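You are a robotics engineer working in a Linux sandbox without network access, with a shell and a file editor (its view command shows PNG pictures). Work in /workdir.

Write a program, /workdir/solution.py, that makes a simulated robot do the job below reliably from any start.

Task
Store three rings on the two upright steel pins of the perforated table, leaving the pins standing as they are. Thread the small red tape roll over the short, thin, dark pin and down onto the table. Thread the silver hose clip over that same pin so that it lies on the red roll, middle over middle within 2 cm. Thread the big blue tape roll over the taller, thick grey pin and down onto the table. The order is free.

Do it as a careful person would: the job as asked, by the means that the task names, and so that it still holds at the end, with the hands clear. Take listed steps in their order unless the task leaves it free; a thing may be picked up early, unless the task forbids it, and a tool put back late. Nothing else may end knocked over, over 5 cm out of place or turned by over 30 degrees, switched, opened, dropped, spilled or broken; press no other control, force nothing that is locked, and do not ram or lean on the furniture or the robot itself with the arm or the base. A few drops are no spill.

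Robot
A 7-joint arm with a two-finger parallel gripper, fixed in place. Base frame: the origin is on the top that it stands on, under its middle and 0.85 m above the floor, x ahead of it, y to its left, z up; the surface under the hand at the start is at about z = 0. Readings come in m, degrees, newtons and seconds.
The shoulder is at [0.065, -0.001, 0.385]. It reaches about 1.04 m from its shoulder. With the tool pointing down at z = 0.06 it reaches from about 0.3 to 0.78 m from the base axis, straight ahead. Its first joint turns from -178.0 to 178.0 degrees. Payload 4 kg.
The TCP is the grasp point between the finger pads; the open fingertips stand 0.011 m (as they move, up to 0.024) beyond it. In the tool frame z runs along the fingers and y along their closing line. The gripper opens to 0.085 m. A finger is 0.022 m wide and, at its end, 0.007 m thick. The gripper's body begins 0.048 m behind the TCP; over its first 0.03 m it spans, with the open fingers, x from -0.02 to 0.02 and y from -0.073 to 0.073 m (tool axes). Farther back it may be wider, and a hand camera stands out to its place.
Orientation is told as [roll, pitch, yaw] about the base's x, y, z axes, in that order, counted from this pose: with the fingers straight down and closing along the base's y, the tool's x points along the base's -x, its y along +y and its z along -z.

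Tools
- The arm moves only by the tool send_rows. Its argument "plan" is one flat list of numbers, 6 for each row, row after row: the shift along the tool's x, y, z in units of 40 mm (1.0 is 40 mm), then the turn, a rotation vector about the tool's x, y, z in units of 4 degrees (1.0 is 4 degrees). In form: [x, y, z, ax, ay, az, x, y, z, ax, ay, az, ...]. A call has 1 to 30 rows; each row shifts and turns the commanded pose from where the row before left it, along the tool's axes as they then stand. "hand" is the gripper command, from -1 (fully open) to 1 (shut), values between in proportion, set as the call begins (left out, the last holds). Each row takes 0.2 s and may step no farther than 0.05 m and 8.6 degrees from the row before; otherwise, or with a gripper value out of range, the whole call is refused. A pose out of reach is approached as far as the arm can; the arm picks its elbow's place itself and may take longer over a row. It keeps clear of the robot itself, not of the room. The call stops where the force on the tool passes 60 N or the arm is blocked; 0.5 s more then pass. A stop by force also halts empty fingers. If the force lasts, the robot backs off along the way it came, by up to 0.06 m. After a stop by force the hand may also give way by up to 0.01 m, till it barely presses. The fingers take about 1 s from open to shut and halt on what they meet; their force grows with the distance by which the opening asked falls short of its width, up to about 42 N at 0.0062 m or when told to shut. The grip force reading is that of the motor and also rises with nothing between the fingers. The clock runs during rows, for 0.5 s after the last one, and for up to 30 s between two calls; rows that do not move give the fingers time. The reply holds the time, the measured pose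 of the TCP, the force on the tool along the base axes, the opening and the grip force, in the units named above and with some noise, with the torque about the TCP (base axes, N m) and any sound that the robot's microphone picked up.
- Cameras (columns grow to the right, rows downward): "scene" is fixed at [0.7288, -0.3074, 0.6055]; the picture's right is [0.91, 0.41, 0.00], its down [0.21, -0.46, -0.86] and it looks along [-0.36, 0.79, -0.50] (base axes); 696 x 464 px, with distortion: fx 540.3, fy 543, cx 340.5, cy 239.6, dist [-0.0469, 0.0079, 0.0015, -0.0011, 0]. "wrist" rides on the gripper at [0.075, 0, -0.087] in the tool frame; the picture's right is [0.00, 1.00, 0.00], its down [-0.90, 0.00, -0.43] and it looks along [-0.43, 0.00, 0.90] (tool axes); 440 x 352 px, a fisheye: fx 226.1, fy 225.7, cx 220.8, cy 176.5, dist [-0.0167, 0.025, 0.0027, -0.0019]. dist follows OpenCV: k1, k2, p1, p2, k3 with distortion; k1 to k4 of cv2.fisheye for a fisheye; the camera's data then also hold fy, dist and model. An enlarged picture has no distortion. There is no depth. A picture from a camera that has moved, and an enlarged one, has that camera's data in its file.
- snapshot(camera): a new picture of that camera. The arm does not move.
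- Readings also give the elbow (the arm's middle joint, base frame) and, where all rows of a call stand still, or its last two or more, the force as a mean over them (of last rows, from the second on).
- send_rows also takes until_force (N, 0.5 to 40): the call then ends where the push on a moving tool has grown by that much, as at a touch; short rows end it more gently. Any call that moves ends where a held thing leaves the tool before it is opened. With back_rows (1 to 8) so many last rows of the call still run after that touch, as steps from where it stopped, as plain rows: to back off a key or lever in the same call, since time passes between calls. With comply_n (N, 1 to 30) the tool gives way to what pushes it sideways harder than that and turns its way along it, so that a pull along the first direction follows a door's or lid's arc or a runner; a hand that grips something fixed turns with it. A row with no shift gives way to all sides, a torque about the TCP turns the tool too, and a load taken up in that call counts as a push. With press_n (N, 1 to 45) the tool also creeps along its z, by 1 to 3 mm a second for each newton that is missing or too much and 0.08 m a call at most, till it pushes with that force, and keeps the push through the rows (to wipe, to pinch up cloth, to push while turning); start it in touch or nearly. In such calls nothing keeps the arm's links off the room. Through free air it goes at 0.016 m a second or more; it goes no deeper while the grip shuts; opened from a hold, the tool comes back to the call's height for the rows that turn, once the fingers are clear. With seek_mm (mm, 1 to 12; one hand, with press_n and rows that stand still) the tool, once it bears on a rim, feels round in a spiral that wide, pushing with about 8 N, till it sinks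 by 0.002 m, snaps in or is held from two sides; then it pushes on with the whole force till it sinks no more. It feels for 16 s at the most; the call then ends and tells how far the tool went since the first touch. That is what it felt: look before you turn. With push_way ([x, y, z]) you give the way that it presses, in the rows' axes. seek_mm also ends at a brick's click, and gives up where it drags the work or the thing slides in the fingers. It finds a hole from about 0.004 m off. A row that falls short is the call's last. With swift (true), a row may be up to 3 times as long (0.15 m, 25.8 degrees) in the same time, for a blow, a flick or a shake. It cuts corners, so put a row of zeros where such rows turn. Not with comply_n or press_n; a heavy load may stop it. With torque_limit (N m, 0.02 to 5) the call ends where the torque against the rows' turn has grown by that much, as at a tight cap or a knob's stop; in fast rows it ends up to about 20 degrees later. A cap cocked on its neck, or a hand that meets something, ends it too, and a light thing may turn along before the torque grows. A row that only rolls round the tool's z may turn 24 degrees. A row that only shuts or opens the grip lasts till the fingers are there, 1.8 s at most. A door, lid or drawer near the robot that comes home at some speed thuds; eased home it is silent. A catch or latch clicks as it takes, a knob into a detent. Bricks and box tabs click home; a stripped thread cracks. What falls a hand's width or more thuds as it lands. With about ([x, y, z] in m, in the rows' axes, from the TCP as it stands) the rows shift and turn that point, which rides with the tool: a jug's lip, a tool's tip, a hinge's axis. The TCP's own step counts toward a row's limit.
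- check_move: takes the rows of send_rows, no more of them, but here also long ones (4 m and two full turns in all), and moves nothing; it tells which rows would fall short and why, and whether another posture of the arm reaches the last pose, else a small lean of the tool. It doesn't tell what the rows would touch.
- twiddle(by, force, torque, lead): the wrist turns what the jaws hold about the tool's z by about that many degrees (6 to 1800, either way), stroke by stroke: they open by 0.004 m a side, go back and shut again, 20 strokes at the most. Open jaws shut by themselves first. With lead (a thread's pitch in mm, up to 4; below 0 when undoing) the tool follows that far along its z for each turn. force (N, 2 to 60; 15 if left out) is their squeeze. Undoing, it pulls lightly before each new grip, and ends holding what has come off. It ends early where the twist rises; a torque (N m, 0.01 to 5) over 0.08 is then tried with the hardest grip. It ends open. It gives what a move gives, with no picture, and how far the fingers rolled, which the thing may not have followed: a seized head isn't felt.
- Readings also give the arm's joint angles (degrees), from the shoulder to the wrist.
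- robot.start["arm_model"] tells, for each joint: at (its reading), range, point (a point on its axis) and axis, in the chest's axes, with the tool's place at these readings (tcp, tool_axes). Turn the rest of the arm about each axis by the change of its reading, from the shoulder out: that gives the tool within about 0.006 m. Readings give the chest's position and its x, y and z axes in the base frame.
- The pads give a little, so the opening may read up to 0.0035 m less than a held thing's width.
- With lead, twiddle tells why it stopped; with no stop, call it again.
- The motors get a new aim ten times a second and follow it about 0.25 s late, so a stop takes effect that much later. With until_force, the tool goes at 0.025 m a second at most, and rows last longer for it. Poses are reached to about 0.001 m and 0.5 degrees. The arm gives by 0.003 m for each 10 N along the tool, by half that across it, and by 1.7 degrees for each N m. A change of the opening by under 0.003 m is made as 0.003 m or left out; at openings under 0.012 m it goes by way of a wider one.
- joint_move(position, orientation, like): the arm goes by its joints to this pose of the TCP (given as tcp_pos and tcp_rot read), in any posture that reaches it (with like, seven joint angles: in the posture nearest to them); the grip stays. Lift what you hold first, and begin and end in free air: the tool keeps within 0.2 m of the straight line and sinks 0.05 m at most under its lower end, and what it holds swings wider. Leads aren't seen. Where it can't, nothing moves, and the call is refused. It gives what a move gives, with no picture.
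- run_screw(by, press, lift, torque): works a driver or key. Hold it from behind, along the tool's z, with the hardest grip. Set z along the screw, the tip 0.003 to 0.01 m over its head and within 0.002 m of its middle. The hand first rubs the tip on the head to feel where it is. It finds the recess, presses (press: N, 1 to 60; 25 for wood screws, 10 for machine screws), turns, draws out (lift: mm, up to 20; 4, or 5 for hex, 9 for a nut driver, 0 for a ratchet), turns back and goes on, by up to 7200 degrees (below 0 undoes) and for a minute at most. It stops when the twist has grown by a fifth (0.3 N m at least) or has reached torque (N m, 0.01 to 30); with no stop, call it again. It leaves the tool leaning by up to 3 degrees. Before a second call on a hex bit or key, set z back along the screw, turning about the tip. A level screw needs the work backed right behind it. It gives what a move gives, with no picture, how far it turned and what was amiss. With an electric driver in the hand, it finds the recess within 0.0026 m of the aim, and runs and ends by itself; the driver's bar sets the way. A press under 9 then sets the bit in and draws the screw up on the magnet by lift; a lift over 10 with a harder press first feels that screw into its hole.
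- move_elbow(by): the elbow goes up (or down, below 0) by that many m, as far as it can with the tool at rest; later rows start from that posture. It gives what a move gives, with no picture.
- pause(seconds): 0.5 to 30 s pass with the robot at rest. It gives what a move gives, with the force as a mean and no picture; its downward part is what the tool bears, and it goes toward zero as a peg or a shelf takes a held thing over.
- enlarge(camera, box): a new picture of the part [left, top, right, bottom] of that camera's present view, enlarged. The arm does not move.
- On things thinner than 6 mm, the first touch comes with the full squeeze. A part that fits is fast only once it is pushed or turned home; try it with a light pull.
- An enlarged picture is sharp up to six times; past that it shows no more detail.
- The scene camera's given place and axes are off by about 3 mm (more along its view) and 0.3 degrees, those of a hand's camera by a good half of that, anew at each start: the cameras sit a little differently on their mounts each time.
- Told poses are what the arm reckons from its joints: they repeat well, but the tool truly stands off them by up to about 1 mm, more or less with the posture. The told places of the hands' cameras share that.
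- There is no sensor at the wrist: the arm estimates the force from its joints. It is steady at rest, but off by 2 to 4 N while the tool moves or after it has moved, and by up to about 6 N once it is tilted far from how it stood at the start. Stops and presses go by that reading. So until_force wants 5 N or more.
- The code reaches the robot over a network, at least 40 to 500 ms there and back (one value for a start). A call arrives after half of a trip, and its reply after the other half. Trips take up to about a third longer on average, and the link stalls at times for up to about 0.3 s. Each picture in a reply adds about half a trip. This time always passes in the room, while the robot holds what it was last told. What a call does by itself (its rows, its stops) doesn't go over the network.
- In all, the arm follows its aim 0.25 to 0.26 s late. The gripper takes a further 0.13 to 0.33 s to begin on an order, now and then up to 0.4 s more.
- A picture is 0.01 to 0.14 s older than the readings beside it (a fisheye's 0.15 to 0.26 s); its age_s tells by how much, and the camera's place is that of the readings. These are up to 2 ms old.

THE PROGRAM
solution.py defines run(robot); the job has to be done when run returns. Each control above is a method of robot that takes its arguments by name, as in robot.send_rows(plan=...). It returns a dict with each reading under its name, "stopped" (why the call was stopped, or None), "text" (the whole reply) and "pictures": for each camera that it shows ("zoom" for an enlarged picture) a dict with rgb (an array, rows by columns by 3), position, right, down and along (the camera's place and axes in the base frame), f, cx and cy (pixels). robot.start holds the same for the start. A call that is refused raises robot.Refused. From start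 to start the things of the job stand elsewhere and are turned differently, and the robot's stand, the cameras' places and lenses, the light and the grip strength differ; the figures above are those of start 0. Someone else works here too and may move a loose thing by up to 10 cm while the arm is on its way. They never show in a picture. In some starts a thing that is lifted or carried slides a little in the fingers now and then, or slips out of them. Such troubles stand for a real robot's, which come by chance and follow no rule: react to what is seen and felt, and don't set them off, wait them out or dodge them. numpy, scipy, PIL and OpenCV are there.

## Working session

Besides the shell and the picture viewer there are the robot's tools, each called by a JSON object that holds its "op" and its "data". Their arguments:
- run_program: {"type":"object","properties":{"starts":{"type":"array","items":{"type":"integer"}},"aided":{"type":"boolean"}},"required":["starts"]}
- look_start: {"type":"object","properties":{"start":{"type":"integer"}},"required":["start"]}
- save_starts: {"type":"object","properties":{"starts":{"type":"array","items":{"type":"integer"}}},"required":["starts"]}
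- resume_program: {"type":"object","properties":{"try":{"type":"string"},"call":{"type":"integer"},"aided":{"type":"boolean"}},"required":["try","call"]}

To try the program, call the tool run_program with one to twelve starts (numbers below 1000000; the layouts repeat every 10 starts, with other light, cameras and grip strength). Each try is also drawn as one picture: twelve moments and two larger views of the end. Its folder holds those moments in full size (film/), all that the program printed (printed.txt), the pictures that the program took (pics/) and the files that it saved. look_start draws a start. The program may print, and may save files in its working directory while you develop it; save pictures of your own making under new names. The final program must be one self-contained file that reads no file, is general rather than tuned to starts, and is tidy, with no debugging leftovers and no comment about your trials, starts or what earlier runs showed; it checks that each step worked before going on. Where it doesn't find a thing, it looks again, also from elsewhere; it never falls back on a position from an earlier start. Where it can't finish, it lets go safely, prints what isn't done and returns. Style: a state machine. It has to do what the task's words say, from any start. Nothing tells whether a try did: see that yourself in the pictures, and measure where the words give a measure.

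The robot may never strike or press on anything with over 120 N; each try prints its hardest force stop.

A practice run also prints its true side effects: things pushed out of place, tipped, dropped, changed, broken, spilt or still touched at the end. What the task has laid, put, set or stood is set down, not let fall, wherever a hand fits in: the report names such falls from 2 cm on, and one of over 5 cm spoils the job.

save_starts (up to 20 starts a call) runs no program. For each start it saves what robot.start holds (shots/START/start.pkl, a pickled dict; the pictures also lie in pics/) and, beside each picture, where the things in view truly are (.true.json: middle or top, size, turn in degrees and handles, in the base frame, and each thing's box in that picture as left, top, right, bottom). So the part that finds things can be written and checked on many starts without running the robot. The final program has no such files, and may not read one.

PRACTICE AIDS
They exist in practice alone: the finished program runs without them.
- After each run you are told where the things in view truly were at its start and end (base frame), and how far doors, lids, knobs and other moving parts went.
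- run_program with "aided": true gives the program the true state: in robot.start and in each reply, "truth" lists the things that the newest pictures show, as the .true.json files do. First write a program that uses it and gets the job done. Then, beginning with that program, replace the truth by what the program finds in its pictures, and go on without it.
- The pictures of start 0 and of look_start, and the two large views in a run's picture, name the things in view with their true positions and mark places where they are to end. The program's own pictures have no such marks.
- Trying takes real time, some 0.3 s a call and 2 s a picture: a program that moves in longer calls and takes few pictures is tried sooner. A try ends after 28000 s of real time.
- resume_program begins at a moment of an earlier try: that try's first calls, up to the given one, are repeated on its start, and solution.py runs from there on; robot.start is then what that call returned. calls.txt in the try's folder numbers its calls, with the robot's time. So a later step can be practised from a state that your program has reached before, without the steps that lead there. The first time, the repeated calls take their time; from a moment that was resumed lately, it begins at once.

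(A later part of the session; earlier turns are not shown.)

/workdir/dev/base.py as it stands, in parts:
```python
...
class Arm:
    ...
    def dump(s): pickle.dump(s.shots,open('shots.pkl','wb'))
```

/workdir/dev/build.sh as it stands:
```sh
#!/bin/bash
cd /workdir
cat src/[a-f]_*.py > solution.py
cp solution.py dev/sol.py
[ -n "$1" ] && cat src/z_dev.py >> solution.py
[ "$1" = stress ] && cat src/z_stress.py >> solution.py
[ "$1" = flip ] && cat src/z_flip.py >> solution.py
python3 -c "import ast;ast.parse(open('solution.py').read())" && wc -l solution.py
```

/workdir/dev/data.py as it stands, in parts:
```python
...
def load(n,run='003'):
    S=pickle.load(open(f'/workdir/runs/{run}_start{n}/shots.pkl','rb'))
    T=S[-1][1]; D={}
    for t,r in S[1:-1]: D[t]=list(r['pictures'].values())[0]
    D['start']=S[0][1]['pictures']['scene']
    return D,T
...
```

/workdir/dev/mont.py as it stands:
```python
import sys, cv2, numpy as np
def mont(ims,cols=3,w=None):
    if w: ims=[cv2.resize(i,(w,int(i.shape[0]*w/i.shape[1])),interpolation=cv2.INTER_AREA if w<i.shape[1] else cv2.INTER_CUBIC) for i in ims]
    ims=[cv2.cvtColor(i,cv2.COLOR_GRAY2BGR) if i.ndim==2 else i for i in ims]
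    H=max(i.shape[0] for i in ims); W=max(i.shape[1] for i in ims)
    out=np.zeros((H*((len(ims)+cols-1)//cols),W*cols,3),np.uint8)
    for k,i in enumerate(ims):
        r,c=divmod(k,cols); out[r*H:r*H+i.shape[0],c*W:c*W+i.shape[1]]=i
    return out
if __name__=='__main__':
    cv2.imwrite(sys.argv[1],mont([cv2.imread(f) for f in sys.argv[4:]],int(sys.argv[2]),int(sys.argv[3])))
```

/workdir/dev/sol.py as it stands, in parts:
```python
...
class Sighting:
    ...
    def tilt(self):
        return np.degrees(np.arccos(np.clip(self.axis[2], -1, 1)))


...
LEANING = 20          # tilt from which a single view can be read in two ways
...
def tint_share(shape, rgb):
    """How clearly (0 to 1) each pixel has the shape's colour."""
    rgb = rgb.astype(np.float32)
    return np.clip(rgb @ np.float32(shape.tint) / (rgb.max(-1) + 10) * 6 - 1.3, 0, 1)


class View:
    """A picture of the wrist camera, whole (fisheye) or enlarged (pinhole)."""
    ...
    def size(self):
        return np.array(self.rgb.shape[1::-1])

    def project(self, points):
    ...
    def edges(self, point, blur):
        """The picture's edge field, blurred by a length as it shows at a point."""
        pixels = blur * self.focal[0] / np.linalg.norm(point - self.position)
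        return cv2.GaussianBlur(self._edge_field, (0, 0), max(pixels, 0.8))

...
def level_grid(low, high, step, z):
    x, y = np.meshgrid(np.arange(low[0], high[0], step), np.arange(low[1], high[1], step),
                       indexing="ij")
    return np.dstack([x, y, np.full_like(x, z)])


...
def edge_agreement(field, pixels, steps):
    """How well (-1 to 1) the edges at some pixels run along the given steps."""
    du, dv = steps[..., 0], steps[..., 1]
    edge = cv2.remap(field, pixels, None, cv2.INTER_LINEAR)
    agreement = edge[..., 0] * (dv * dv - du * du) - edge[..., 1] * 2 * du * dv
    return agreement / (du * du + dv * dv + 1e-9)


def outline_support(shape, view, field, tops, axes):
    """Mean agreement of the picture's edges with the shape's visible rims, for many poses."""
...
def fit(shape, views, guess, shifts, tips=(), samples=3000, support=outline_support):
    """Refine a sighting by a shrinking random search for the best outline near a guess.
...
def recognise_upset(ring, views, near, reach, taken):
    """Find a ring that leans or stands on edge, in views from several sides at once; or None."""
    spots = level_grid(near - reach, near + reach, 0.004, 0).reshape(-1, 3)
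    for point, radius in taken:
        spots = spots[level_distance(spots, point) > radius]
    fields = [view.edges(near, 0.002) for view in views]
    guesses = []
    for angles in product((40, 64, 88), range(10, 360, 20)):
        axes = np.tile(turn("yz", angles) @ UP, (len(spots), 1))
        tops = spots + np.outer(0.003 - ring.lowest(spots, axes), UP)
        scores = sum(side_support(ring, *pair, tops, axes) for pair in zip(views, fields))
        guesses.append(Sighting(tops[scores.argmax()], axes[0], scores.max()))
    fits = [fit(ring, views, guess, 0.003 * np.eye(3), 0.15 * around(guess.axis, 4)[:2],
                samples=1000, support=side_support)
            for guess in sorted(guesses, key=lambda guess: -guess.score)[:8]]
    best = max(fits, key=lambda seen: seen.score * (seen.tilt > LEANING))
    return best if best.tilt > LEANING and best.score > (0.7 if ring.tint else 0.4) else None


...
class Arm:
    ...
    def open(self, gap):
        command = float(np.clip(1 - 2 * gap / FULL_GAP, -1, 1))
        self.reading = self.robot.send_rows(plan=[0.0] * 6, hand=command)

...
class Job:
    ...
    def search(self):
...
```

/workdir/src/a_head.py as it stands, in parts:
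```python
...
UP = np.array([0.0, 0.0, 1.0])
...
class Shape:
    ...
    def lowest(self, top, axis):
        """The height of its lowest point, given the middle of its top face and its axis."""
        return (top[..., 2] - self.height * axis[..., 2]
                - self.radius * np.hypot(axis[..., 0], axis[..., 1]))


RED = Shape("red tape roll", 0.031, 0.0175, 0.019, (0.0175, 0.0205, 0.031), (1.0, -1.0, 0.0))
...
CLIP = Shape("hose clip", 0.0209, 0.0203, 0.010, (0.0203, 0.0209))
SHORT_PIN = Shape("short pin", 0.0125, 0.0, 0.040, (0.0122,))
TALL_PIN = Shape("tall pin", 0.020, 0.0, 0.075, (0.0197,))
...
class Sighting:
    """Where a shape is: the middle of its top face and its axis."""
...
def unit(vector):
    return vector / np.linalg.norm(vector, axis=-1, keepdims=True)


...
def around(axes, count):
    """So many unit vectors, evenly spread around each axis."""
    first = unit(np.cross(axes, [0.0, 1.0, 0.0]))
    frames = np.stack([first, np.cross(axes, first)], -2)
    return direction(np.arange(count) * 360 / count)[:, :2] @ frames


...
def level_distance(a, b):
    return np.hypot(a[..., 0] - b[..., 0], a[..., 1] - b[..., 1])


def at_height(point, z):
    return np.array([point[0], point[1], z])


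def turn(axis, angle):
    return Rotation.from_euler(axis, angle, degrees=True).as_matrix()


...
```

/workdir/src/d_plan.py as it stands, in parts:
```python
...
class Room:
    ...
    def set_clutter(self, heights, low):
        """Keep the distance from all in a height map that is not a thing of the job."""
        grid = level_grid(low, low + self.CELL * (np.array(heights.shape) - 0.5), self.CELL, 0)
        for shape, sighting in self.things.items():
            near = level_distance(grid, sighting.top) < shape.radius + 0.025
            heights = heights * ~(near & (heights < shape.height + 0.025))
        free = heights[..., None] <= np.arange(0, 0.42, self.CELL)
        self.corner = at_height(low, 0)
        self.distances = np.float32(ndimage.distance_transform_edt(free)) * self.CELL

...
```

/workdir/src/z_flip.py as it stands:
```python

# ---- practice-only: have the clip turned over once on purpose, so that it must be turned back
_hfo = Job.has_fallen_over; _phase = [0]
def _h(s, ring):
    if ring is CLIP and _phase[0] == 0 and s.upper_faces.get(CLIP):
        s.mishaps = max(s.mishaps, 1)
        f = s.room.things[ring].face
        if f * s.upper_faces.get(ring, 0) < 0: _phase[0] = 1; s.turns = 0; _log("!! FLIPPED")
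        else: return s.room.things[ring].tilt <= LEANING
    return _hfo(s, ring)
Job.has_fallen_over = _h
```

View /tmp/m.png

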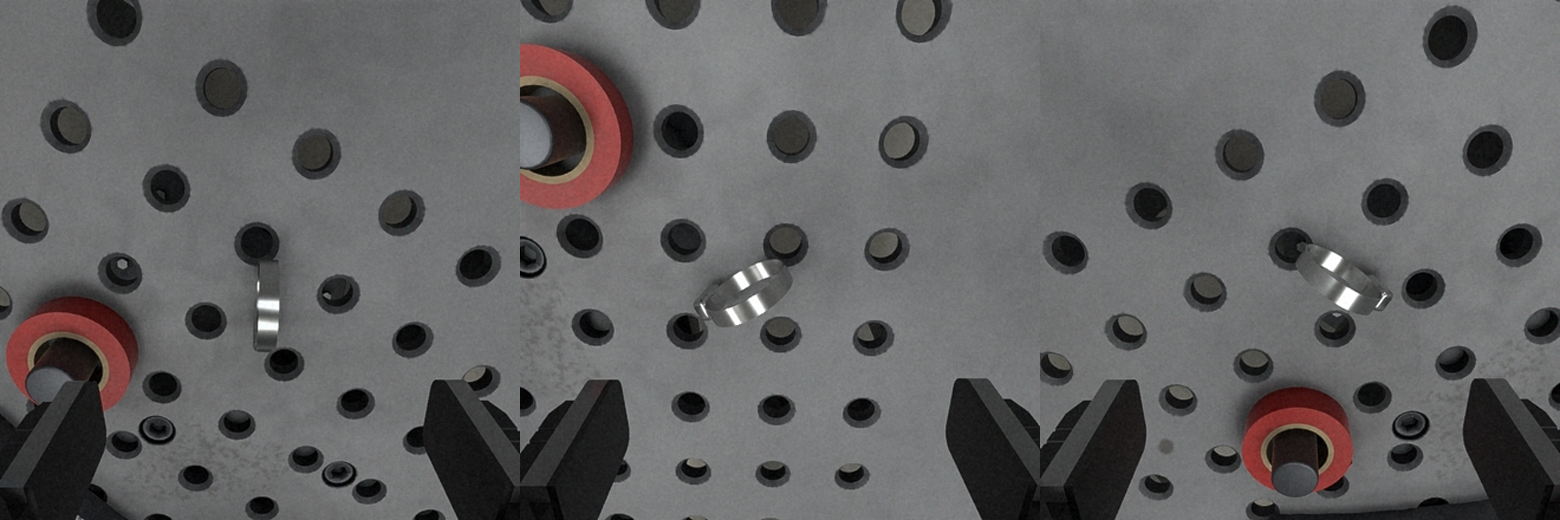

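```bash
cd /workdir && dev/build.sh >/dev/null; cp solution.py dev/sol.py; cp dev/final_v2.py solution.py; cat > dev/u4.py <<'E'
"""collect the view triples of inspect_upset from logs (dev builds) with the truth"""
import sys,json,glob,re,pickle; sys.path.insert(0,'dev')
import numpy as np, cv2
out=[]
for log in sorted(glob.glob('runs/*/log.txt')):
    run=log.split('/')[1]; L=open(log).read().split('\n')
    if not any('recognise_upset' in l for l in L): continue
    zooms=sorted(glob.glob(f'runs/{run}/pics/*_zoom.json'), key=lambda f:int(f.split('/')[-1].split('_')[0]))
    enl=[i for i,l in enumerate(L) if ' enlarge ' in l]
    if len(zooms)!=len(enl): print(run,'mismatch',len(zooms),len(enl))
    for i,l in enumerate(L):
        if 'recognise_upset' not in l: continue
        j=i-1
        while L[j].startswith('  fit'): j-=1
        ks=[]; m=j
        while m>0 and L[m].startswith('    #'):
            if ' enlarge ' in L[m]: ks.append(enl.index(m))
            m-=1
        ks=ks[::-1][-3:]
        if max(ks,default=10**6)>=len(zooms): continue
        t=re.search(r'TRUE \((.*?)\) tilt(-?\d+) yaw(-?[\d.]+)',L[i-1])
        pics=[]
        for k in ks:
            p=json.load(open(zooms[k])); p['rgb']=cv2.imread(zooms[k][:-4]+'png')[...,::-1].copy(); pics.append(p)
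        ring='clip' if 'hose clip' in l else 'red'
        red=[x for x in L[:i] if 'fit red tape' in x]
        red=re.search(r'TRUE \((.*?)\)',red[-1]) if red else None
        out.append(dict(run=run,ring=ring,pics=pics,true=t.groups() if t else None,line=l.strip(),red=red.group(1) if red else None))
        print(run,ring,len(pics),round(pics[0]['f']),t.groups() if t else None,l.strip()[16:90])
pickle.dump(out,open('/tmp/upsets.pkl','wb'))
E
python3 dev/u4.py
```

```text
015_start48 clip 3 531 ('524.6,438.2,30.0', '92', '140.0') hose clip -> [(530.4,444.7,29.0) tilt87 s0.49] 8.1s
015_start48 clip 3 531 ('514.0,396.9,41.0', '38', '125.0') hose clip -> [(515.5,395.6,38.8) tilt36 s0.66] 9.4s
015_start48 clip 3 531 ('544.7,531.6,12.0', '0', '-46.0') hose clip -> None 10.1s
015_start49 red 3 587 ('512.0,376.0,40.5', '90', '-160.0') red tape roll -> [(507.4,384.9,29.7) tilt91 s0.85] 13.2s
015_start49 red 3 583 ('512.0,377.0,40.5', '90', '-161.0') red tape roll -> [(514.4,367.3,30.8) tilt89 s0.84] 9.0s
015_start49 red 3 587 ('512.0,377.0,39.5', '90', '-161.0') red tape roll -> [(507.9,385.6,29.6) tilt91 s0.84] 10.5s
015_start49 red 3 587 ('512.0,377.0,39.5', '90', '-161.0') red tape roll -> [(507.3,385.7,29.7) tilt91 s0.85] 14.5s
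015_start49 red 3 588 ('512.0,378.0,39.5', '90', '-160.0') red tape roll -> [(507.4,386.1,29.7) tilt91 s0.84] 12.4s
015_start49 red 3 587 ('512.0,377.0,39.5', '90', '-160.0') red tape roll -> [(507.1,385.8,29.7) tilt91 s0.84] 12.5s
015_start49 red 3 586 ('511.0,377.0,39.5', '90', '-160.0') red tape roll -> [(506.7,385.6,29.7) tilt91 s0.84] 12.2s
015_start49 red 3 587 ('511.0,377.0,39.5', '90', '-159.0') red tape roll -> [(506.5,385.3,29.8) tilt91 s0.85] 16.2s
015_start49 red 3 587 ('511.0,377.0,39.5', '90', '-159.0') red tape roll -> [(506.3,385.2,29.7) tilt91 s0.84] 16.0s
015_start49 red 3 588 ('514.0,378.0,40.5', '90', '-159.0') red tape roll -> [(515.9,368.5,30.4) tilt89 s0.84] 9.3s
015_start49 red 3 592 ('454.0,369.0,40.5', '90', '-14.0') red tape roll -> [(455.4,378.3,32.4) tilt90 s0.85] 13.1s
015_start50 red 3 466 ('499.0,351.0,39.5', '100', '31.0') red tape roll -> [(503.1,343.1,28.6) tilt100 s0.88] 11.5s
015_start50 clip 3 527 ('508.6,431.4,22.0', '50', '-170.0') hose clip -> [(510.9,434.5,21.2) tilt48 s0.59] 8.5s
015_start50 clip 3 531 ('457.0,384.1,30.0', '92', '-33.0') hose clip -> [(457.5,385.8,29.2) tilt90 s0.58] 9.1s
015_start50 clip 3 531 ('457.0,385.1,30.0', '92', '-33.0') hose clip -> [(456.7,386.8,27.7) tilt89 s0.56] 9.5s
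015_start50 clip 3 535 ('457.0,385.1,30.0', '92', '-33.0') hose clip -> [(457.5,387.0,30.3) tilt89 s0.56] 12.9s
015_start50 clip 3 528 ('456.1,384.1,30.0', '92', '-34.0') hose clip -> [(455.8,385.7,28.1) tilt89 s0.54] 12.1s
015_start50 clip 3 531 ('456.0,385.1,30.0', '92', '-33.0') hose clip -> [(455.8,386.3,28.0) tilt89 s0.56] 10.6s
015_start50 clip 3 531 ('457.1,386.1,30.0', '92', '-34.0') hose clip -> [(457.9,386.6,28.3) tilt91 s0.57] 9.9s
015_start50 clip 3 531 ('457.1,386.1,30.0', '92', '-34.0') hose clip -> [(457.7,387.9,29.3) tilt89 s0.57] 10.8s
015_start50 clip 3 531 ('457.1,387.1,30.0', '92', '-34.0') hose clip -> [(458.3,387.3,28.2) tilt90 s0.56] 6.9s
015_start50 clip 3 531 ('458.1,386.1,30.0', '92', '-34.0') hose clip -> [(459.1,386.4,26.1) tilt90 s0.56] 10.5s
015_start50 clip 3 531 ('459.1,385.1,30.0', '92', '-34.0') hose clip -> [(459.2,387.1,29.4) tilt89 s0.59] 8.4s
015_start50 clip 3 531 ('458.1,386.0,30.0', '92', '-35.0') hose clip -> [(458.9,387.3,28.7) tilt89 s0.57] 7.8s
015_start50 clip 3 531 ('458.1,386.0,30.0', '92', '-35.0') hose clip -> [(459.2,387.5,30.0) tilt89 s0.58] 7.3s
015_start50 clip 3 531 ('458.1,386.0,30.0', '92', '-35.0') hose clip -> [(458.3,387.4,29.0) tilt89 s0.58] 11.1s
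015_start50 clip 3 534 ('458.1,386.0,30.0', '92', '-35.0') hose clip -> [(452.8,379.4,29.1) tilt91 s0.57] 11.1s
015_start50 clip 3 531 ('458.1,386.0,30.0', '92', '-35.0') hose clip -> [(452.4,379.8,29.0) tilt91 s0.57] 11.0s
015_start51 clip 3 523 ('506.2,424.4,30.0', '59', '167.0') hose clip -> [(507.3,429.7,29.2) tilt59 s0.68] 11.4s
015_start51 clip 3 519 ('491.2,433.4,22.0', '46', '168.0') hose clip -> [(488.8,437.2,20.5) tilt43 s0.64] 9.3s
015_start52 red 3 580 ('516.0,420.0,40.5', '90', '117.0') red tape roll -> [(508.0,415.8,31.3) tilt90 s0.86] 14.4s
015_start52 clip 3 666 ('548.7,384.6,30.0', '92', '-96.0') hose clip -> None 11.0s
015_start52 clip 3 664 ('548.7,384.6,30.0', '92', '-96.0') hose clip -> [(540.9,386.1,31.7) tilt90 s0.54] 11.7s
015_start52 clip 3 518 ('549.7,385.6,30.0', '92', '-96.0') hose clip -> [(552.2,385.2,31.7) tilt90 s0.54] 10.9s
015_start52 clip 3 521 ('548.7,384.6,30.0', '92', '-96.0') hose clip -> [(540.8,385.3,30.6) tilt90 s0.55] 11.8s
015_start52 clip 3 518 ('547.7,383.6,30.0', '92', '-96.0') hose clip -> [(549.1,383.1,27.4) tilt88 s0.54] 8.2s
015_start52 clip 3 525 ('547.7,382.6,30.0', '92', '-96.0') hose clip -> [(549.8,382.7,30.8) tilt90 s0.57] 10.0s
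015_start52 clip 3 522 ('545.7,382.6,30.0', '92', '-96.0') hose clip -> [(538.7,383.6,30.9) tilt90 s0.58] 7.8s
015_start52 clip 3 518 ('546.7,382.6,30.0', '92', '-96.0') hose clip -> [(549.2,382.8,30.5) tilt90 s0.55] 8.0s
015_start52 clip 3 521 ('546.7,383.6,30.0', '92', '-96.0') hose clip -> [(549.5,382.8,31.3) tilt90 s0.57] 8.7s
015_start52 clip 3 521 ('545.7,383.7,30.0', '92', '-95.0') hose clip -> [(548.6,383.8,31.3) tilt90 s0.57] 10.3s
015_start52 clip 3 518 ('546.7,383.7,30.0', '92', '-95.0') hose clip -> [(549.0,383.2,32.1) tilt90 s0.57] 11.9s
015_start52 clip 3 520 ('546.7,383.7,30.0', '92', '-95.0') hose clip -> [(538.0,383.8,27.6) tilt91 s0.54] 9.4s
015_start52 clip 3 522 ('546.7,383.7,30.0', '92', '-94.0') hose clip -> [(549.3,384.0,31.2) tilt90 s0.57] 8.1s
015_start52 clip 3 518 ('547.7,383.7,30.0', '92', '-94.0') hose clip -> [(549.2,384.4,29.1) tilt88 s0.54] 11.3s
015_start52 clip 3 525 ('547.7,384.7,30.0', '92', '-94.0') hose clip -> [(548.7,384.8,27.3) tilt89 s0.57] 9.6s
015_start52 clip 3 522 ('547.7,384.7,30.0', '92', '-94.0') hose clip -> [(549.1,384.9,27.1) tilt88 s0.54] 10.5s
015_start52 clip 3 522 ('546.7,385.8,30.0', '92', '-93.0') hose clip -> [(548.6,385.6,28.0) tilt89 s0.56] 9.5s
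015_start52 clip 3 517 ('547.7,385.8,30.0', '92', '-93.0') hose clip -> [(549.4,385.5,28.5) tilt89 s0.56] 11.1s
015_start53 clip 3 536 ('560.3,447.7,19.0', '144', '94.0') hose clip -> None 11.3s
015_start53 clip 3 532 ('510.9,447.2,24.0', '90', '-31.0') hose clip -> [(514.5,448.0,20.7) tilt90 s0.53] 11.7s
015_start53 clip 3 532 ('510.9,447.2,24.0', '91', '-30.0') hose clip -> [(514.5,447.8,20.9) tilt90 s0.62] 8.1s
015_start53 clip 3 536 ('511.1,448.1,24.0', '87', '-34.0') hose clip -> [(514.6,449.3,21.0) tilt93 s0.58] 10.7s
015_start53 clip 3 536 ('511.2,449.0,24.0', '83', '-37.0') hose clip -> [(510.5,438.7,23.0) tilt70 s0.47] 13.1s
015_start53 clip 3 536 ('511.1,449.0,24.0', '85', '-35.0') hose clip -> [(509.8,441.4,21.8) tilt84 s0.51] 12.9s
015_start53 clip 3 536 ('512.5,449.7,24.0', '79', '-42.0') hose clip -> [(510.8,443.1,23.0) tilt76 s0.53] 9.7s
015_start53 clip 3 536 ('511.4,449.8,24.0', '79', '-41.0') hose clip -> [(509.9,442.8,21.8) tilt75 s0.52] 11.1s
015_start53 clip 3 536 ('511.4,450.8,24.0', '77', '-40.0') hose clip -> [(510.3,444.7,23.1) tilt76 s0.54] 7.4s
015_start53 clip 3 532 ('511.3,450.9,24.0', '77', '-39.0') hose clip -> [(511.9,444.6,25.6) tilt74 s0.54] 8.1s
015_start53 clip 3 536 ('512.3,450.9,24.0', '79', '-38.0') hose clip -> [(510.2,443.6,21.9) tilt76 s0.52] 7.4s
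015_start53 clip 3 535 ('511.1,450.0,24.0', '81', '-35.0') hose clip -> [(510.5,443.7,22.1) tilt78 s0.49] 7.0s
015_start53 clip 3 536 ('511.2,451.0,24.0', '79', '-36.0') hose clip -> [(510.1,444.2,22.7) tilt76 s0.50] 7.8s
015_start53 clip 3 532 ('511.2,452.0,24.0', '78', '-36.0') hose clip -> [(510.4,443.9,23.8) tilt71 s0.52] 10.6s
015_start53 clip 3 532 ('511.3,451.9,24.0', '76', '-38.0') hose clip -> [(511.8,444.9,23.5) tilt73 s0.58] 10.2s
015_start53 clip 3 532 ('512.1,451.0,24.0', '79', '-35.0') hose clip -> [(510.3,442.1,23.0) tilt69 s0.51] 9.8s
015_start53 clip 3 531 ('511.2,451.0,24.0', '78', '-36.0') hose clip -> [(510.7,442.7,24.5) tilt70 s0.52] 10.5s
015_start53 clip 3 532 ('511.2,451.0,24.0', '78', '-37.0') hose clip -> [(510.6,443.0,24.0) tilt70 s0.51] 10.6s
016_start54 clip 3 877 ('510.8,391.4,44.0', '37', '-167.0') hose clip -> [(508.4,390.6,33.5) tilt25 s0.53] 6.8s
016_start54 clip 3 325 ('686.6,392.6,25.0', '91', '-45.0') hose clip -> [(684.4,385.1,20.4) tilt89 s0.55] 17.4s
016_start55 clip 3 391 ('557.3,658.9,12.0', '0', '92.0') hose clip -> [(546.6,432.2,30.5) tilt90 s0.55] 13.9s
016_start55 clip 3 391 ('487.3,364.3,22.0', '48', '28.0') hose clip -> [(485.9,360.3,21.0) tilt46 s0.53] 17.3s
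016_start56 red 3 345 ('543.0,375.0,39.5', '90', '26.0') red tape roll -> [(546.9,367.0,29.8) tilt91 s0.82] 20.5s
016_start56 red 3 716 ('508.0,371.0,40.5', '120', '-32.0') red tape roll -> [(511.6,364.7,35.4) tilt60 s0.92] 9.0s
016_start57 red 3 351 ('530.0,-47.0,39.5', '90', '104.0') red tape roll -> None 21.0s
016_start57 red 3 350 ('530.0,-47.0,39.5', '90', '104.0') red tape roll -> None 17.5s
016_start57 red 3 353 ('530.0,-47.0,39.5', '90', '104.0') red tape roll -> None 17.3s
016_start58 red 3 722 ('500.0,359.0,36.5', '43', '-24.0') red tape roll -> [(499.8,353.2,34.1) tilt43 s0.93] 10.6s
016_start58 clip 3 875 ('511.7,408.1,39.0', '143', '-89.0') hose clip -> [(505.0,411.8,37.8) tilt37 s0.67] 9.2s
016_start59 clip 3 868 ('448.7,439.6,24.0', '151', '-96.0') hose clip -> [(442.5,440.5,24.4) tilt26 s0.59] 9.6s
016_start59 clip 3 868 ('445.3,447.9,24.0', '30', '91.0') hose clip -> [(446.3,448.9,23.8) tilt24 s0.62] 5.8s
016_start59 clip 3 870 ('457.9,442.2,24.0', '113', '-30.0') hose clip -> [(460.6,438.8,22.4) tilt68 s0.59] 9.8s
018_start72 red 3 718 ('521.0,433.0,36.5', '43', '78.0') red tape roll -> [(525.4,437.9,34.0) tilt43 s0.95] 11.5s
018_start72 red 3 719 ('522.0,432.0,36.5', '43', '78.0') red tape roll -> [(525.9,437.7,33.9) tilt42 s0.95] 10.7s
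018_start72 red 3 719 ('522.0,433.0,36.5', '43', '78.0') red tape roll -> [(526.1,437.7,33.8) tilt42 s0.95] 11.3s
018_start72 red 3 725 ('523.0,433.0,36.5', '42', '78.0') red tape roll -> [(527.3,437.9,33.7) tilt41 s0.96] 11.8s
018_start72 red 3 718 ('523.0,433.0,36.5', '42', '79.0') red tape roll -> [(527.1,437.8,33.9) tilt42 s0.96] 12.1s
018_start72 red 3 718 ('524.0,432.0,36.5', '42', '78.0') red tape roll -> [(528.1,437.3,33.9) tilt42 s0.96] 9.8s
018_start72 clip 3 868 ('491.3,433.4,21.0', '45', '169.0') hose clip -> [(489.9,435.2,21.4) tilt43 s0.65] 10.3s
018_start72 clip 3 877 ('469.2,439.9,19.0', '149', '-60.0') hose clip -> [(464.7,434.0,18.9) tilt32 s0.55] 9.7s
018_start72 clip 3 869 ('469.2,439.9,19.0', '149', '-60.0') hose clip -> [(464.8,434.1,19.2) tilt33 s0.57] 9.8s
018_start72 clip 3 869 ('469.2,439.9,19.0', '149', '-60.0') hose clip -> [(464.9,433.8,19.0) tilt32 s0.57] 9.9s
018_start72 clip 3 390 ('450.7,410.0,22.0', '92', '-90.0') hose clip -> [(505.9,398.1,24.0) tilt24 s0.57] 17.3s
018_start72 clip 3 388 ('450.7,410.0,22.0', '92', '-90.0') hose clip -> [(453.5,412.5,20.4) tilt89 s0.57] 17.8s
018_start72 clip 3 870 ('504.3,439.7,22.0', '154', '-4.0') hose clip -> [(504.2,434.1,23.8) tilt26 s0.65] 10.3s
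018_start73 red 3 718 ('515.0,380.0,40.5', '63', '-148.0') red tape roll -> [(520.4,373.7,35.5) tilt63 s0.92] 11.3s
018_start73 red 3 350 ('513.0,304.0,39.5', '87', '-84.0') red tape roll -> [(503.7,304.0,29.4) tilt95 s0.85] 19.8s
018_start73 clip 3 878 ('479.3,426.5,29.0', '129', '48.0') hose clip -> [(480.2,425.0,29.4) tilt53 s0.65] 9.3s
018_start73 clip 3 388 ('445.1,388.5,30.0', '92', '-17.0') hose clip -> [(445.9,390.5,29.2) tilt89 s0.63] 17.2s
018_start73 clip 3 869 ('445.1,388.5,30.0', '92', '-17.0') hose clip -> [(445.8,389.7,27.7) tilt91 s0.62] 10.0s
018_start73 clip 3 869 ('445.1,388.5,30.0', '92', '-17.0') hose clip -> [(446.0,389.7,27.9) tilt91 s0.60] 9.8s
018_start73 clip 3 868 ('445.1,388.5,30.0', '92', '-17.0') hose clip -> [(446.1,390.1,29.6) tilt90 s0.59] 9.8s
018_start73 clip 3 878 ('445.1,388.5,30.0', '92', '-17.0') hose clip -> [(445.9,389.6,28.0) tilt91 s0.61] 9.9s
018_start77 clip 3 877 ('448.3,447.9,24.0', '29', '91.0') hose clip -> [(450.0,447.3,24.4) tilt24 s0.67] 8.8s
018_start77 clip 3 388 ('504.2,410.4,59.0', '164', '168.0') hose clip -> None 17.1s
018_start77 clip 1 387 ('504.2,410.4,59.0', '164', '168.0') hose clip -> None 18.0s
018_start77 clip 1 387 ('504.2,410.4,59.0', '164', '168.0') hose clip -> None 18.0s
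018_start79 clip 3 877 ('447.4,409.1,23.0', '99', '104.0') hose clip -> None 9.6s
018_start79 clip 3 868 ('447.4,409.1,23.0', '99', '104.0') hose clip -> None 9.5s
018_start79 clip 3 868 ('447.4,409.1,23.0', '99', '104.0') hose clip -> None 9.6s
029_start80 clip 3 385 ('527.7,237.7,30.0', '92', '-153.0') hose clip -> [(528.1,236.5,28.9) tilt93 s0.52] 12.1s
029_start84 clip 3 383 ('589.9,223.4,30.0', '92', '-166.0') hose clip -> [(591.3,221.7,28.5) tilt90 s0.57] 9.4s
029_start89 clip 3 383 ('556.0,216.9,30.0', '92', '-148.0') hose clip -> [(557.0,216.0,29.2) tilt90 s0.60] 11.4s
029_start89 clip 3 387 ('568.8,223.4,30.0', '92', '-168.0') hose clip -> [(570.0,221.8,28.6) tilt90 s0.63] 9.7s
030_start94 clip 3 387 ('572.7,198.0,25.0', '91', '-90.0') hose clip -> [(573.5,201.9,20.4) tilt89 s0.56] 9.7s
030_start96 clip 3 394 ('543.3,236.3,30.0', '92', '28.0') hose clip -> [(541.9,237.4,28.0) tilt89 s0.57] 9.2s
031_start3006 clip 3 386 ('562.2,194.0,25.0', '91', '-143.0') hose clip -> [(560.9,202.1,21.1) tilt90 s0.56] 8.9s
032_start3010 clip 3 388 ('557.3,211.6,25.0', '91', '81.0') hose clip -> [(565.2,215.3,21.1) tilt89 s0.54] 10.7s
033_start3011 clip 3 392 ('578.1,334.2,25.0', '91', '31.0') hose clip -> None 9.4s
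033_start3011 clip 3 392 ('578.1,334.2,25.0', '91', '31.0') hose clip -> None 10.5s
033_start3011 clip 3 392 ('578.1,334.2,25.0', '91', '31.0') hose clip -> None 9.6s
033_start3021 clip 3 381 ('593.1,362.0,25.0', '91', '-145.0') hose clip -> [(590.6,358.4,20.7) tilt91 s0.61] 9.8s
033_start3038 clip 3 387 ('489.5,64.7,25.0', '91', '8.0') hose clip -> [(484.2,67.5,19.9) tilt90 s0.50] 9.2s
033_start3038 clip 3 386 ('525.1,293.3,25.0', '91', '51.0') hose clip -> [(500.4,388.2,30.3) tilt37 s0.45] 9.3s
033_start3038 clip 3 386 ('525.1,293.3,25.0', '91', '51.0') hose clip -> [(498.9,394.6,22.9) tilt36 s0.52] 9.7s
033_start3038 clip 3 389 ('525.1,293.3,25.0', '91', '51.0') hose clip -> [(497.4,400.4,22.3) tilt25 s0.57] 9.2s
033_start3038 clip 3 386 ('525.1,293.3,25.0', '91', '51.0') hose clip -> [(500.5,393.6,22.4) tilt36 s0.51] 9.6s
```

```bash
cd /workdir && nproc && cat > dev/u5.py <<'E'
"""offline benchmark of recognise_upset"""
import os; os.environ['OMP_NUM_THREADS']='1'; os.environ['OPENBLAS_NUM_THREADS']='1'
import sys,pickle,time; sys.path.insert(0,'dev')
src=''.join(open(f'src/{n}.py').read() for n in ('a_head','b_vision'))
exec(src); cv2.setNumThreads(1)
if len(sys.argv)>1: exec(open(sys.argv[1]).read())
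from multiprocessing import Pool
C=[]
for c in pickle.load(open('/tmp/upsets.pkl','rb')):
    if len(c['pics'])<3 or not c['true']: continue
    c['p']=np.array(eval(c['true'][0]))/1000
    same=[d for d in C if d['run']==c['run'] and d['ring']==c['ring'] and level_distance(d['p'],c['p'])<0.006]
    if len(same)<(2 if c['run'][:3]=='033' else 1): C.append(c)
def prep(c):
    ring=CLIP if c['ring']=='clip' else RED
    V=[View(p,np.eye(3)) for p in c['pics']]
    mids=[]
    for v in V:
        ray=v.axes@np.r_[(v.size/2-v.centre)/v.focal,1]; mids.append(v.position+ray*(ring.radius-v.position[2])/ray[2])
    near=np.median(mids,0); v=V[0]
    reach=v.size[0]/2/v.focal[0]*np.linalg.norm(near-v.position)-ring.radius
    reach=0.03 if reach<0.04 else 0.085 if reach>0.075 else reach
    red=np.array(eval(c['red']))/1000 if c['red'] else None
    things={TALL_PIN:Sighting(np.array([.35,.55,.075]),UP),SHORT_PIN:Sighting(np.array([.5,.4,.04]),UP)}
    if ring is CLIP and red is not None: things[RED]=Sighting(at_height(red,.019),UP)
    return ring,V,near,reach,things
def one(c):
    ring,V,near,reach,things=prep(c)
    taken=[(s.top,0.6*k.radius) for k,s in things.items()] if ring is CLIP else []
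    t=time.process_time()
    s=recognise_upset(ring,V,near,reach,things if 'others' in recognise_upset.__code__.co_varnames[:5] else taken)
    inside=level_distance(near,c['p'])<reach*1.4 and 15<int(c['true'][1])<165
    if s is None: r='MISS' if inside else 'ok-none'; d=''
    else:
        e=level_distance(s.top-s.axis*ring.height/2,c['p']); tt=int(c['true'][1]); tt=min(tt,180-tt); st=min(s.tilt,180-s.tilt)
        r='ok' if e<0.012 and abs(tt-st)<20 else 'WRONG'; d=f"e{e*1000:.0f} t{st:.0f}/{tt} s{s.score:.2f}"
    return r,f"{c['run'][:3]}_{c['run'][9:]} {c['ring']} {c['true'][0]} r{reach:.3f} {r} {d} {time.process_time()-t:.0f}s"
if __name__=='__main__':
    with Pool(int(os.environ.get('J',4))) as P: R=P.map(one,C,1)
    for r,l in R:
        if os.environ.get('V') or not r.startswith('ok'): print(l)
    from collections import Counter; print(Counter(r for r,_ in R), 'least ok', sorted(l.split()[-2] for r,l in R if r=='ok' and ' clip' in l)[:5])
E
V=1 python3 dev/u5.py
```

```text
2
015_48 clip 524.6,438.2,30.0 r0.066 ok e4 t89/88 s0.54 9s
015_48 clip 514.0,396.9,41.0 r0.066 ok e1 t36/38 s0.62 10s
015_48 clip 544.7,531.6,12.0 r0.066 ok-none  9s
015_49 red 512.0,376.0,40.5 r0.066 ok e2 t89/90 s0.79 11s
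015_49 red 454.0,369.0,40.5 r0.066 ok e2 t90/90 s0.85 11s
015_50 red 499.0,351.0,39.5 r0.068 ok e0 t80/80 s0.81 11s
015_50 clip 508.6,431.4,22.0 r0.066 WRONG e6 t24/50 s0.46 9s
015_50 clip 457.0,384.1,30.0 r0.066 ok e3 t89/88 s0.58 9s
015_51 clip 506.2,424.4,30.0 r0.067 ok e1 t53/59 s0.66 10s
015_51 clip 491.2,433.4,22.0 r0.067 MISS  10s
015_52 red 516.0,420.0,40.5 r0.067 ok e1 t90/90 s0.83 13s
015_52 clip 548.7,384.6,30.0 r0.065 MISS  11s
015_53 clip 560.3,447.7,19.0 r0.065 MISS  10s
015_53 clip 510.9,447.2,24.0 r0.066 ok e4 t90/90 s0.51 10s
016_54 clip 510.8,391.4,44.0 r0.030 ok e4 t24/37 s0.50 6s
016_54 clip 686.6,392.6,25.0 r0.085 ok e3 t89/89 s0.51 14s
016_55 clip 557.3,658.9,12.0 r0.085 WRONG e226 t89/0 s0.54 13s
016_55 clip 487.3,364.3,22.0 r0.085 MISS  13s
016_56 red 543.0,375.0,39.5 r0.085 ok e2 t86/90 s0.76 16s
016_56 red 508.0,371.0,40.5 r0.030 ok e1 t59/60 s0.81 9s
016_57 red 530.0,-47.0,39.5 r0.085 ok-none  18s
016_58 red 500.0,359.0,36.5 r0.030 ok e3 t43/43 s0.73 9s
016_58 clip 511.7,408.1,39.0 r0.030 ok e11 t28/37 s0.49 8s
016_59 clip 448.7,439.6,24.0 r0.030 ok e9 t27/29 s0.55 9s
016_59 clip 445.3,447.9,24.0 r0.030 ok e2 t21/30 s0.57 8s
016_59 clip 457.9,442.2,24.0 r0.030 ok e6 t69/67 s0.51 8s
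018_72 red 521.0,433.0,36.5 r0.030 ok e2 t43/43 s0.88 9s
018_72 clip 491.3,433.4,21.0 r0.030 ok e2 t43/45 s0.59 6s
018_72 clip 469.2,439.9,19.0 r0.030 ok e9 t26/31 s0.51 7s
018_72 clip 450.7,410.0,22.0 r0.085 ok e2 t89/88 s0.57 14s
018_72 clip 504.3,439.7,22.0 r0.030 ok e8 t26/26 s0.58 8s
018_73 red 515.0,380.0,40.5 r0.030 ok e0 t63/63 s0.88 9s
018_73 red 513.0,304.0,39.5 r0.085 ok e1 t86/87 s0.85 19s
018_73 clip 479.3,426.5,29.0 r0.030 ok e6 t52/51 s0.59 8s
018_73 clip 445.1,388.5,30.0 r0.085 ok e4 t90/88 s0.62 15s
018_77 clip 448.3,447.9,24.0 r0.030 ok e1 t24/29 s0.60 8s
018_77 clip 504.2,410.4,59.0 r0.085 MISS  14s
018_79 clip 447.4,409.1,23.0 r0.030 ok-none  7s
029_80 clip 527.7,237.7,30.0 r0.085 ok e5 t88/88 s0.48 13s
029_84 clip 589.9,223.4,30.0 r0.085 ok e2 t89/88 s0.51 14s
029_89 clip 556.0,216.9,30.0 r0.085 ok e4 t89/88 s0.58 14s
029_89 clip 568.8,223.4,30.0 r0.085 ok e4 t89/88 s0.61 14s
030_94 clip 572.7,198.0,25.0 r0.085 ok e6 t90/89 s0.50 15s
030_96 clip 543.3,236.3,30.0 r0.085 ok e3 t89/88 s0.57 16s
031_3006 clip 562.2,194.0,25.0 r0.085 ok e4 t90/89 s0.56 16s
032_3010 clip 557.3,211.6,25.0 r0.085 ok e6 t89/89 s0.50 15s
033_3011 clip 578.1,334.2,25.0 r0.085 MISS  16s
033_3011 clip 578.1,334.2,25.0 r0.085 MISS  16s
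033_3021 clip 593.1,362.0,25.0 r0.085 WRONG e87 t69/89 s0.47 15s
033_3038 clip 489.5,64.7,25.0 r0.085 ok e7 t82/89 s0.46 15s
033_3038 clip 525.1,293.3,25.0 r0.085 MISS  13s
033_3038 clip 525.1,293.3,25.0 r0.085 WRONG e107 t36/89 s0.51 11s
Counter({'ok': 37, 'MISS': 8, 'WRONG': 4, 'ok-none': 3}) least ok ['s0.46', 's0.48', 's0.49', 's0.50', 's0.50']
```

```bash
cd /workdir && cat > /tmp/vA.py <<'E'
def side_support(ring, view, field, tops, axes):
    outward = around(axes, 24)
    upper, lower = (view.project((tops - depth * axes)[:, None] + ring.radius * outward)
                    for depth in (0.3 * ring.height, 0.7 * ring.height))
    middle = (upper + lower) / 2
    wall = tint_share(RED, cv2.remap(view.rgb, middle, None, cv2.INTER_LINEAR))
    if not ring.tint:
        wall = edge_agreement(field, middle, upper - lower) - wall
    facing = np.maximum(np.einsum("ik,ijk->ij", view.position - tops, outward), 1e-6)
    return 0.4 * np.average(wall, 1, facing) + 0.6 * outline_support(ring, view, field, tops, axes)

def recognise_upset(ring, views, near, reach, taken):
    spots = level_grid(near - reach, near + reach, 0.004, 0).reshape(-1, 3)
    for point, radius in taken:
        spots = spots[level_distance(spots, point) > radius]
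    fields = [view.edges(near, 0.002) for view in views]
    guesses = []
    for angles in product((40, 64, 88), np.arange(0.5, 17) * 360 / 17):
        axes = np.tile(turn("yz", angles) @ UP, (len(spots), 1))
        tops = spots + np.outer(0.003 - ring.lowest(spots, axes), UP)
        scores = sum(side_support(ring, *pair, tops, axes) for pair in zip(views, fields))
        guesses.append(Sighting(tops[scores.argmax()], axes[0], scores.max()))
    fits = [fit(ring, views, guess, 0.003 * np.eye(3), 0.15 * around(guess.axis, 4)[:2],
                samples=1000, support=side_support)
            for guess in sorted(guesses, key=lambda guess: -guess.score)[:8]]
    best = max(fits, key=lambda seen: seen.score * (seen.tilt > LEANING))
    return best if best.tilt > LEANING and best.score > (0.7 if ring.tint else 0.4) else None
E
J=2 timeout 570 python3 dev/u5.py /tmp/vA.py
```

```text
015_50 clip 508.6,431.4,22.0 r0.066 WRONG e6 t24/50 s0.43 8s
015_51 clip 491.2,433.4,22.0 r0.067 MISS  8s
016_55 clip 557.3,658.9,12.0 r0.085 WRONG e227 t89/0 s0.53 10s
016_55 clip 487.3,364.3,22.0 r0.085 MISS  10s
016_58 clip 511.7,408.1,39.0 r0.030 WRONG e12 t26/37 s0.42 5s
018_77 clip 504.2,410.4,59.0 r0.085 WRONG e77 t90/16 s0.54 10s
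033_3038 clip 525.1,293.3,25.0 r0.085 MISS  12s
Counter({'ok': 42, 'WRONG': 4, 'ok-none': 3, 'MISS': 3}) least ok ['s0.46', 's0.47', 's0.48', 's0.49', 's0.50']
```

```bash
cd /workdir && cat > dev/u6.py <<'E'
import sys; keys=sys.argv[2:]; sys.argv=sys.argv[:2]
exec(open('dev/u5.py').read().replace("__name__=='__main__'","False"))
from mont import mont
def draw(im,v,sh,s,col):
    o=around(s.axis,36)
    for d in (0,sh.height):
        for p in v.project(s.top-d*s.axis+sh.radius*o): cv2.circle(im,(int(p[0]*8),int(p[1]*8)),8,col,-1,cv2.LINE_AA,3)
ims=[]
_fit=fit
def fit(*a,**k):
    r=_fit(*a,**k); F.append((a[2],r)); return r
for key in keys:
    run,pos=key.split(':')
    c=[c for c in C if f"{c['run'][:3]}_{c['run'][9:]}"==run and c['true'][0].startswith(pos)][0]
    ring,V,near,reach,things=prep(c); F=[]
    taken=[(s.top,0.6*k.radius) for k,s in things.items()] if ring is CLIP else []
    recognise_upset(ring,V,near,reach,taken)
    print(key,c['true'],[(np.round(r.top*1000).astype(int).tolist(),round(r.tilt),round(g.score/3,2),round(r.score,2)) for g,r in F])
    s=max((r for g,r in F),key=lambda s:s.score)
    for v in V:
        im=v.rgb[...,::-1].copy(); draw(im,v,ring,s,(0,255,255)); ims.append(im)
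cv2.imwrite('/tmp/m.png',mont(ims,3,420))
E
python3 dev/u6.py /tmp/vA.py 016_55:557 018_77:504 033_3038:525 016_55:487 | sed 's/np.float64//g; s/np.float32//g'
```

```text
016_55:557 ('557.3,658.9,12.0', '0', '92.0') [([546, 432, 26], 90, (0.23), (0.53)), ([536, 434, 26], 89, (0.21), (0.53)), ([426, 446, 22], 41, (0.21), (0.27)), ([438, 459, 22], 91, (0.19), (0.28)), ([426, 446, 22], 41, (0.18), (0.27)), ([430, 449, 21], 49, (0.18), (0.26)), ([427, 442, 24], 41, (0.18), (0.28)), ([430, 449, 21], 50, (0.18), (0.27))]
018_77:504 ('504.2,410.4,59.0', '164', '168.0') [([450, 468, 28], 90, (0.25), (0.54)), ([425, 444, 22], 43, (0.21), (0.27)), ([454, 471, 27], 58, (0.2), (0.28)), ([424, 443, 21], 47, (0.2), (0.27)), ([451, 470, 23], 26, (0.2), (0.34)), ([426, 437, 22], 41, (0.2), (0.29)), ([446, 476, 26], 38, (0.2), (0.31)), ([431, 449, 25], 60, (0.19), (0.25))]
033_3038:525 ('525.1,293.3,25.0', '91', '51.0') [([526, 300, 20], 90, (0.19), (0.59)), ([534, 294, 20], 90, (0.18), (0.59)), ([450, 345, 21], 42, (0.18), (0.31)), ([453, 377, 21], 44, (0.18), (0.26)), ([451, 382, 22], 57, (0.18), (0.24)), ([517, 392, 28], 56, (0.17), (0.28)), ([513, 388, 29], 52, (0.17), (0.29)), ([450, 348, 20], 38, (0.17), (0.28))]
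016_55:487 ('487.3,364.3,22.0', '48', '28.0') [([450, 385, 24], 46, (0.2), (0.27)), ([450, 382, 25], 30, (0.2), (0.27)), ([453, 390, 26], 39, (0.19), (0.25)), ([454, 397, 24], 58, (0.16), (0.24)), ([449, 351, 22], 38, (0.16), (0.28)), ([450, 385, 23], 44, (0.16), (0.27)), ([447, 390, 21], 37, (0.15), (0.23)), ([453, 390, 26], 40, (0.15), (0.25))]
```

View /tmp/m.png

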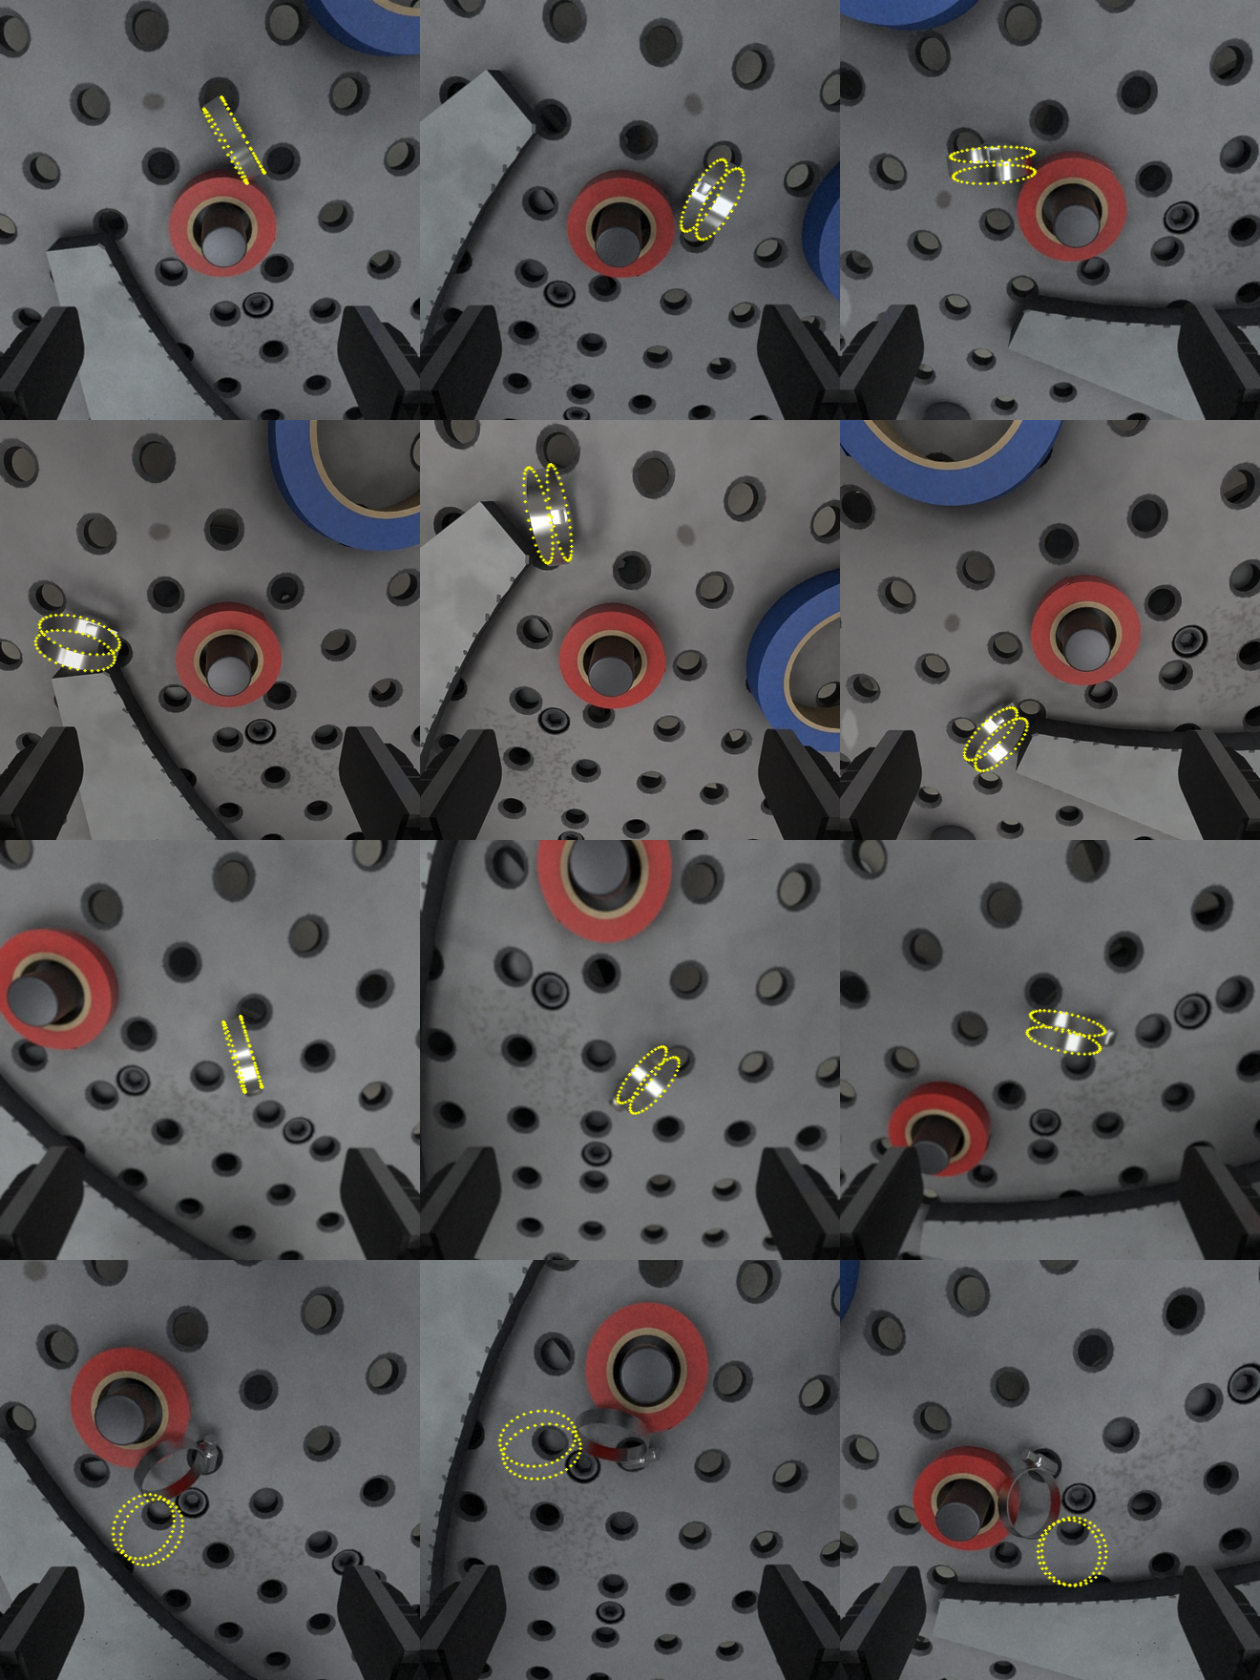

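```bash
cd /workdir && cat > /tmp/vB.py <<'E'
exec(open('/tmp/vA.py').read())
def recognise_upset(ring, views, near, reach, taken):
    """Find a ring that leans or stands on edge, in views from several sides at once; or None."""
    def support(poses, blur):
        tops, axes = poses[:, 0], unit(poses[:, 1])
        return sum(side_support(ring, view, view.edges(near, blur), tops, axes) for view in views)

    spots = level_grid(near - reach, near + reach, 0.004, 0).reshape(-1, 3)
    for point, radius in taken:
        spots = spots[level_distance(spots, point) > radius]
    crowd = []
    for angles in product((35, 60, 88), np.linspace(10, 370, 17, endpoint=False)):
        axes = np.tile(turn("yz", angles) @ UP, (len(spots), 1))
        poses = np.stack([spots + np.outer(0.003 - ring.lowest(spots, axes), UP), axes], 1)
        crowd += list(poses[np.argsort(-support(poses, 0.002))[:12]])
    random = np.random.default_rng(0)
    for scale in 0.8 ** np.arange(5):   # each guess climbs by itself, so that none is crowded out
        steps = random.normal(size=(12, len(crowd), 2, 3)) * scale * [[0.002], [0.1]]
        trials = np.vstack([[crowd], crowd + steps])
        scores = support(np.vstack(trials), 0.0016 * scale).reshape(len(trials), -1)
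        crowd = trials[scores.argmax(0), np.arange(len(crowd))]
    fits = [fit(ring, views, Sighting(top, unit(axis)), 0.003 * np.eye(3), 0.15 * np.eye(3),
                samples=1000, support=side_support)
            for top, axis in crowd[np.argsort(-scores.max(0))[:4]]]
    best = max(fits, key=lambda seen: seen.score * (seen.tilt > LEANING))
    return best if best.tilt > LEANING and best.score > (0.7 if ring.tint else 0.4) else None
E
V=1 J=2 timeout 578 python3 dev/u5.py /tmp/vB.py | cut -d' ' -f1,2,5- | paste - - | column -t -s$'\t'
```

```text
bash: column: command not found
```

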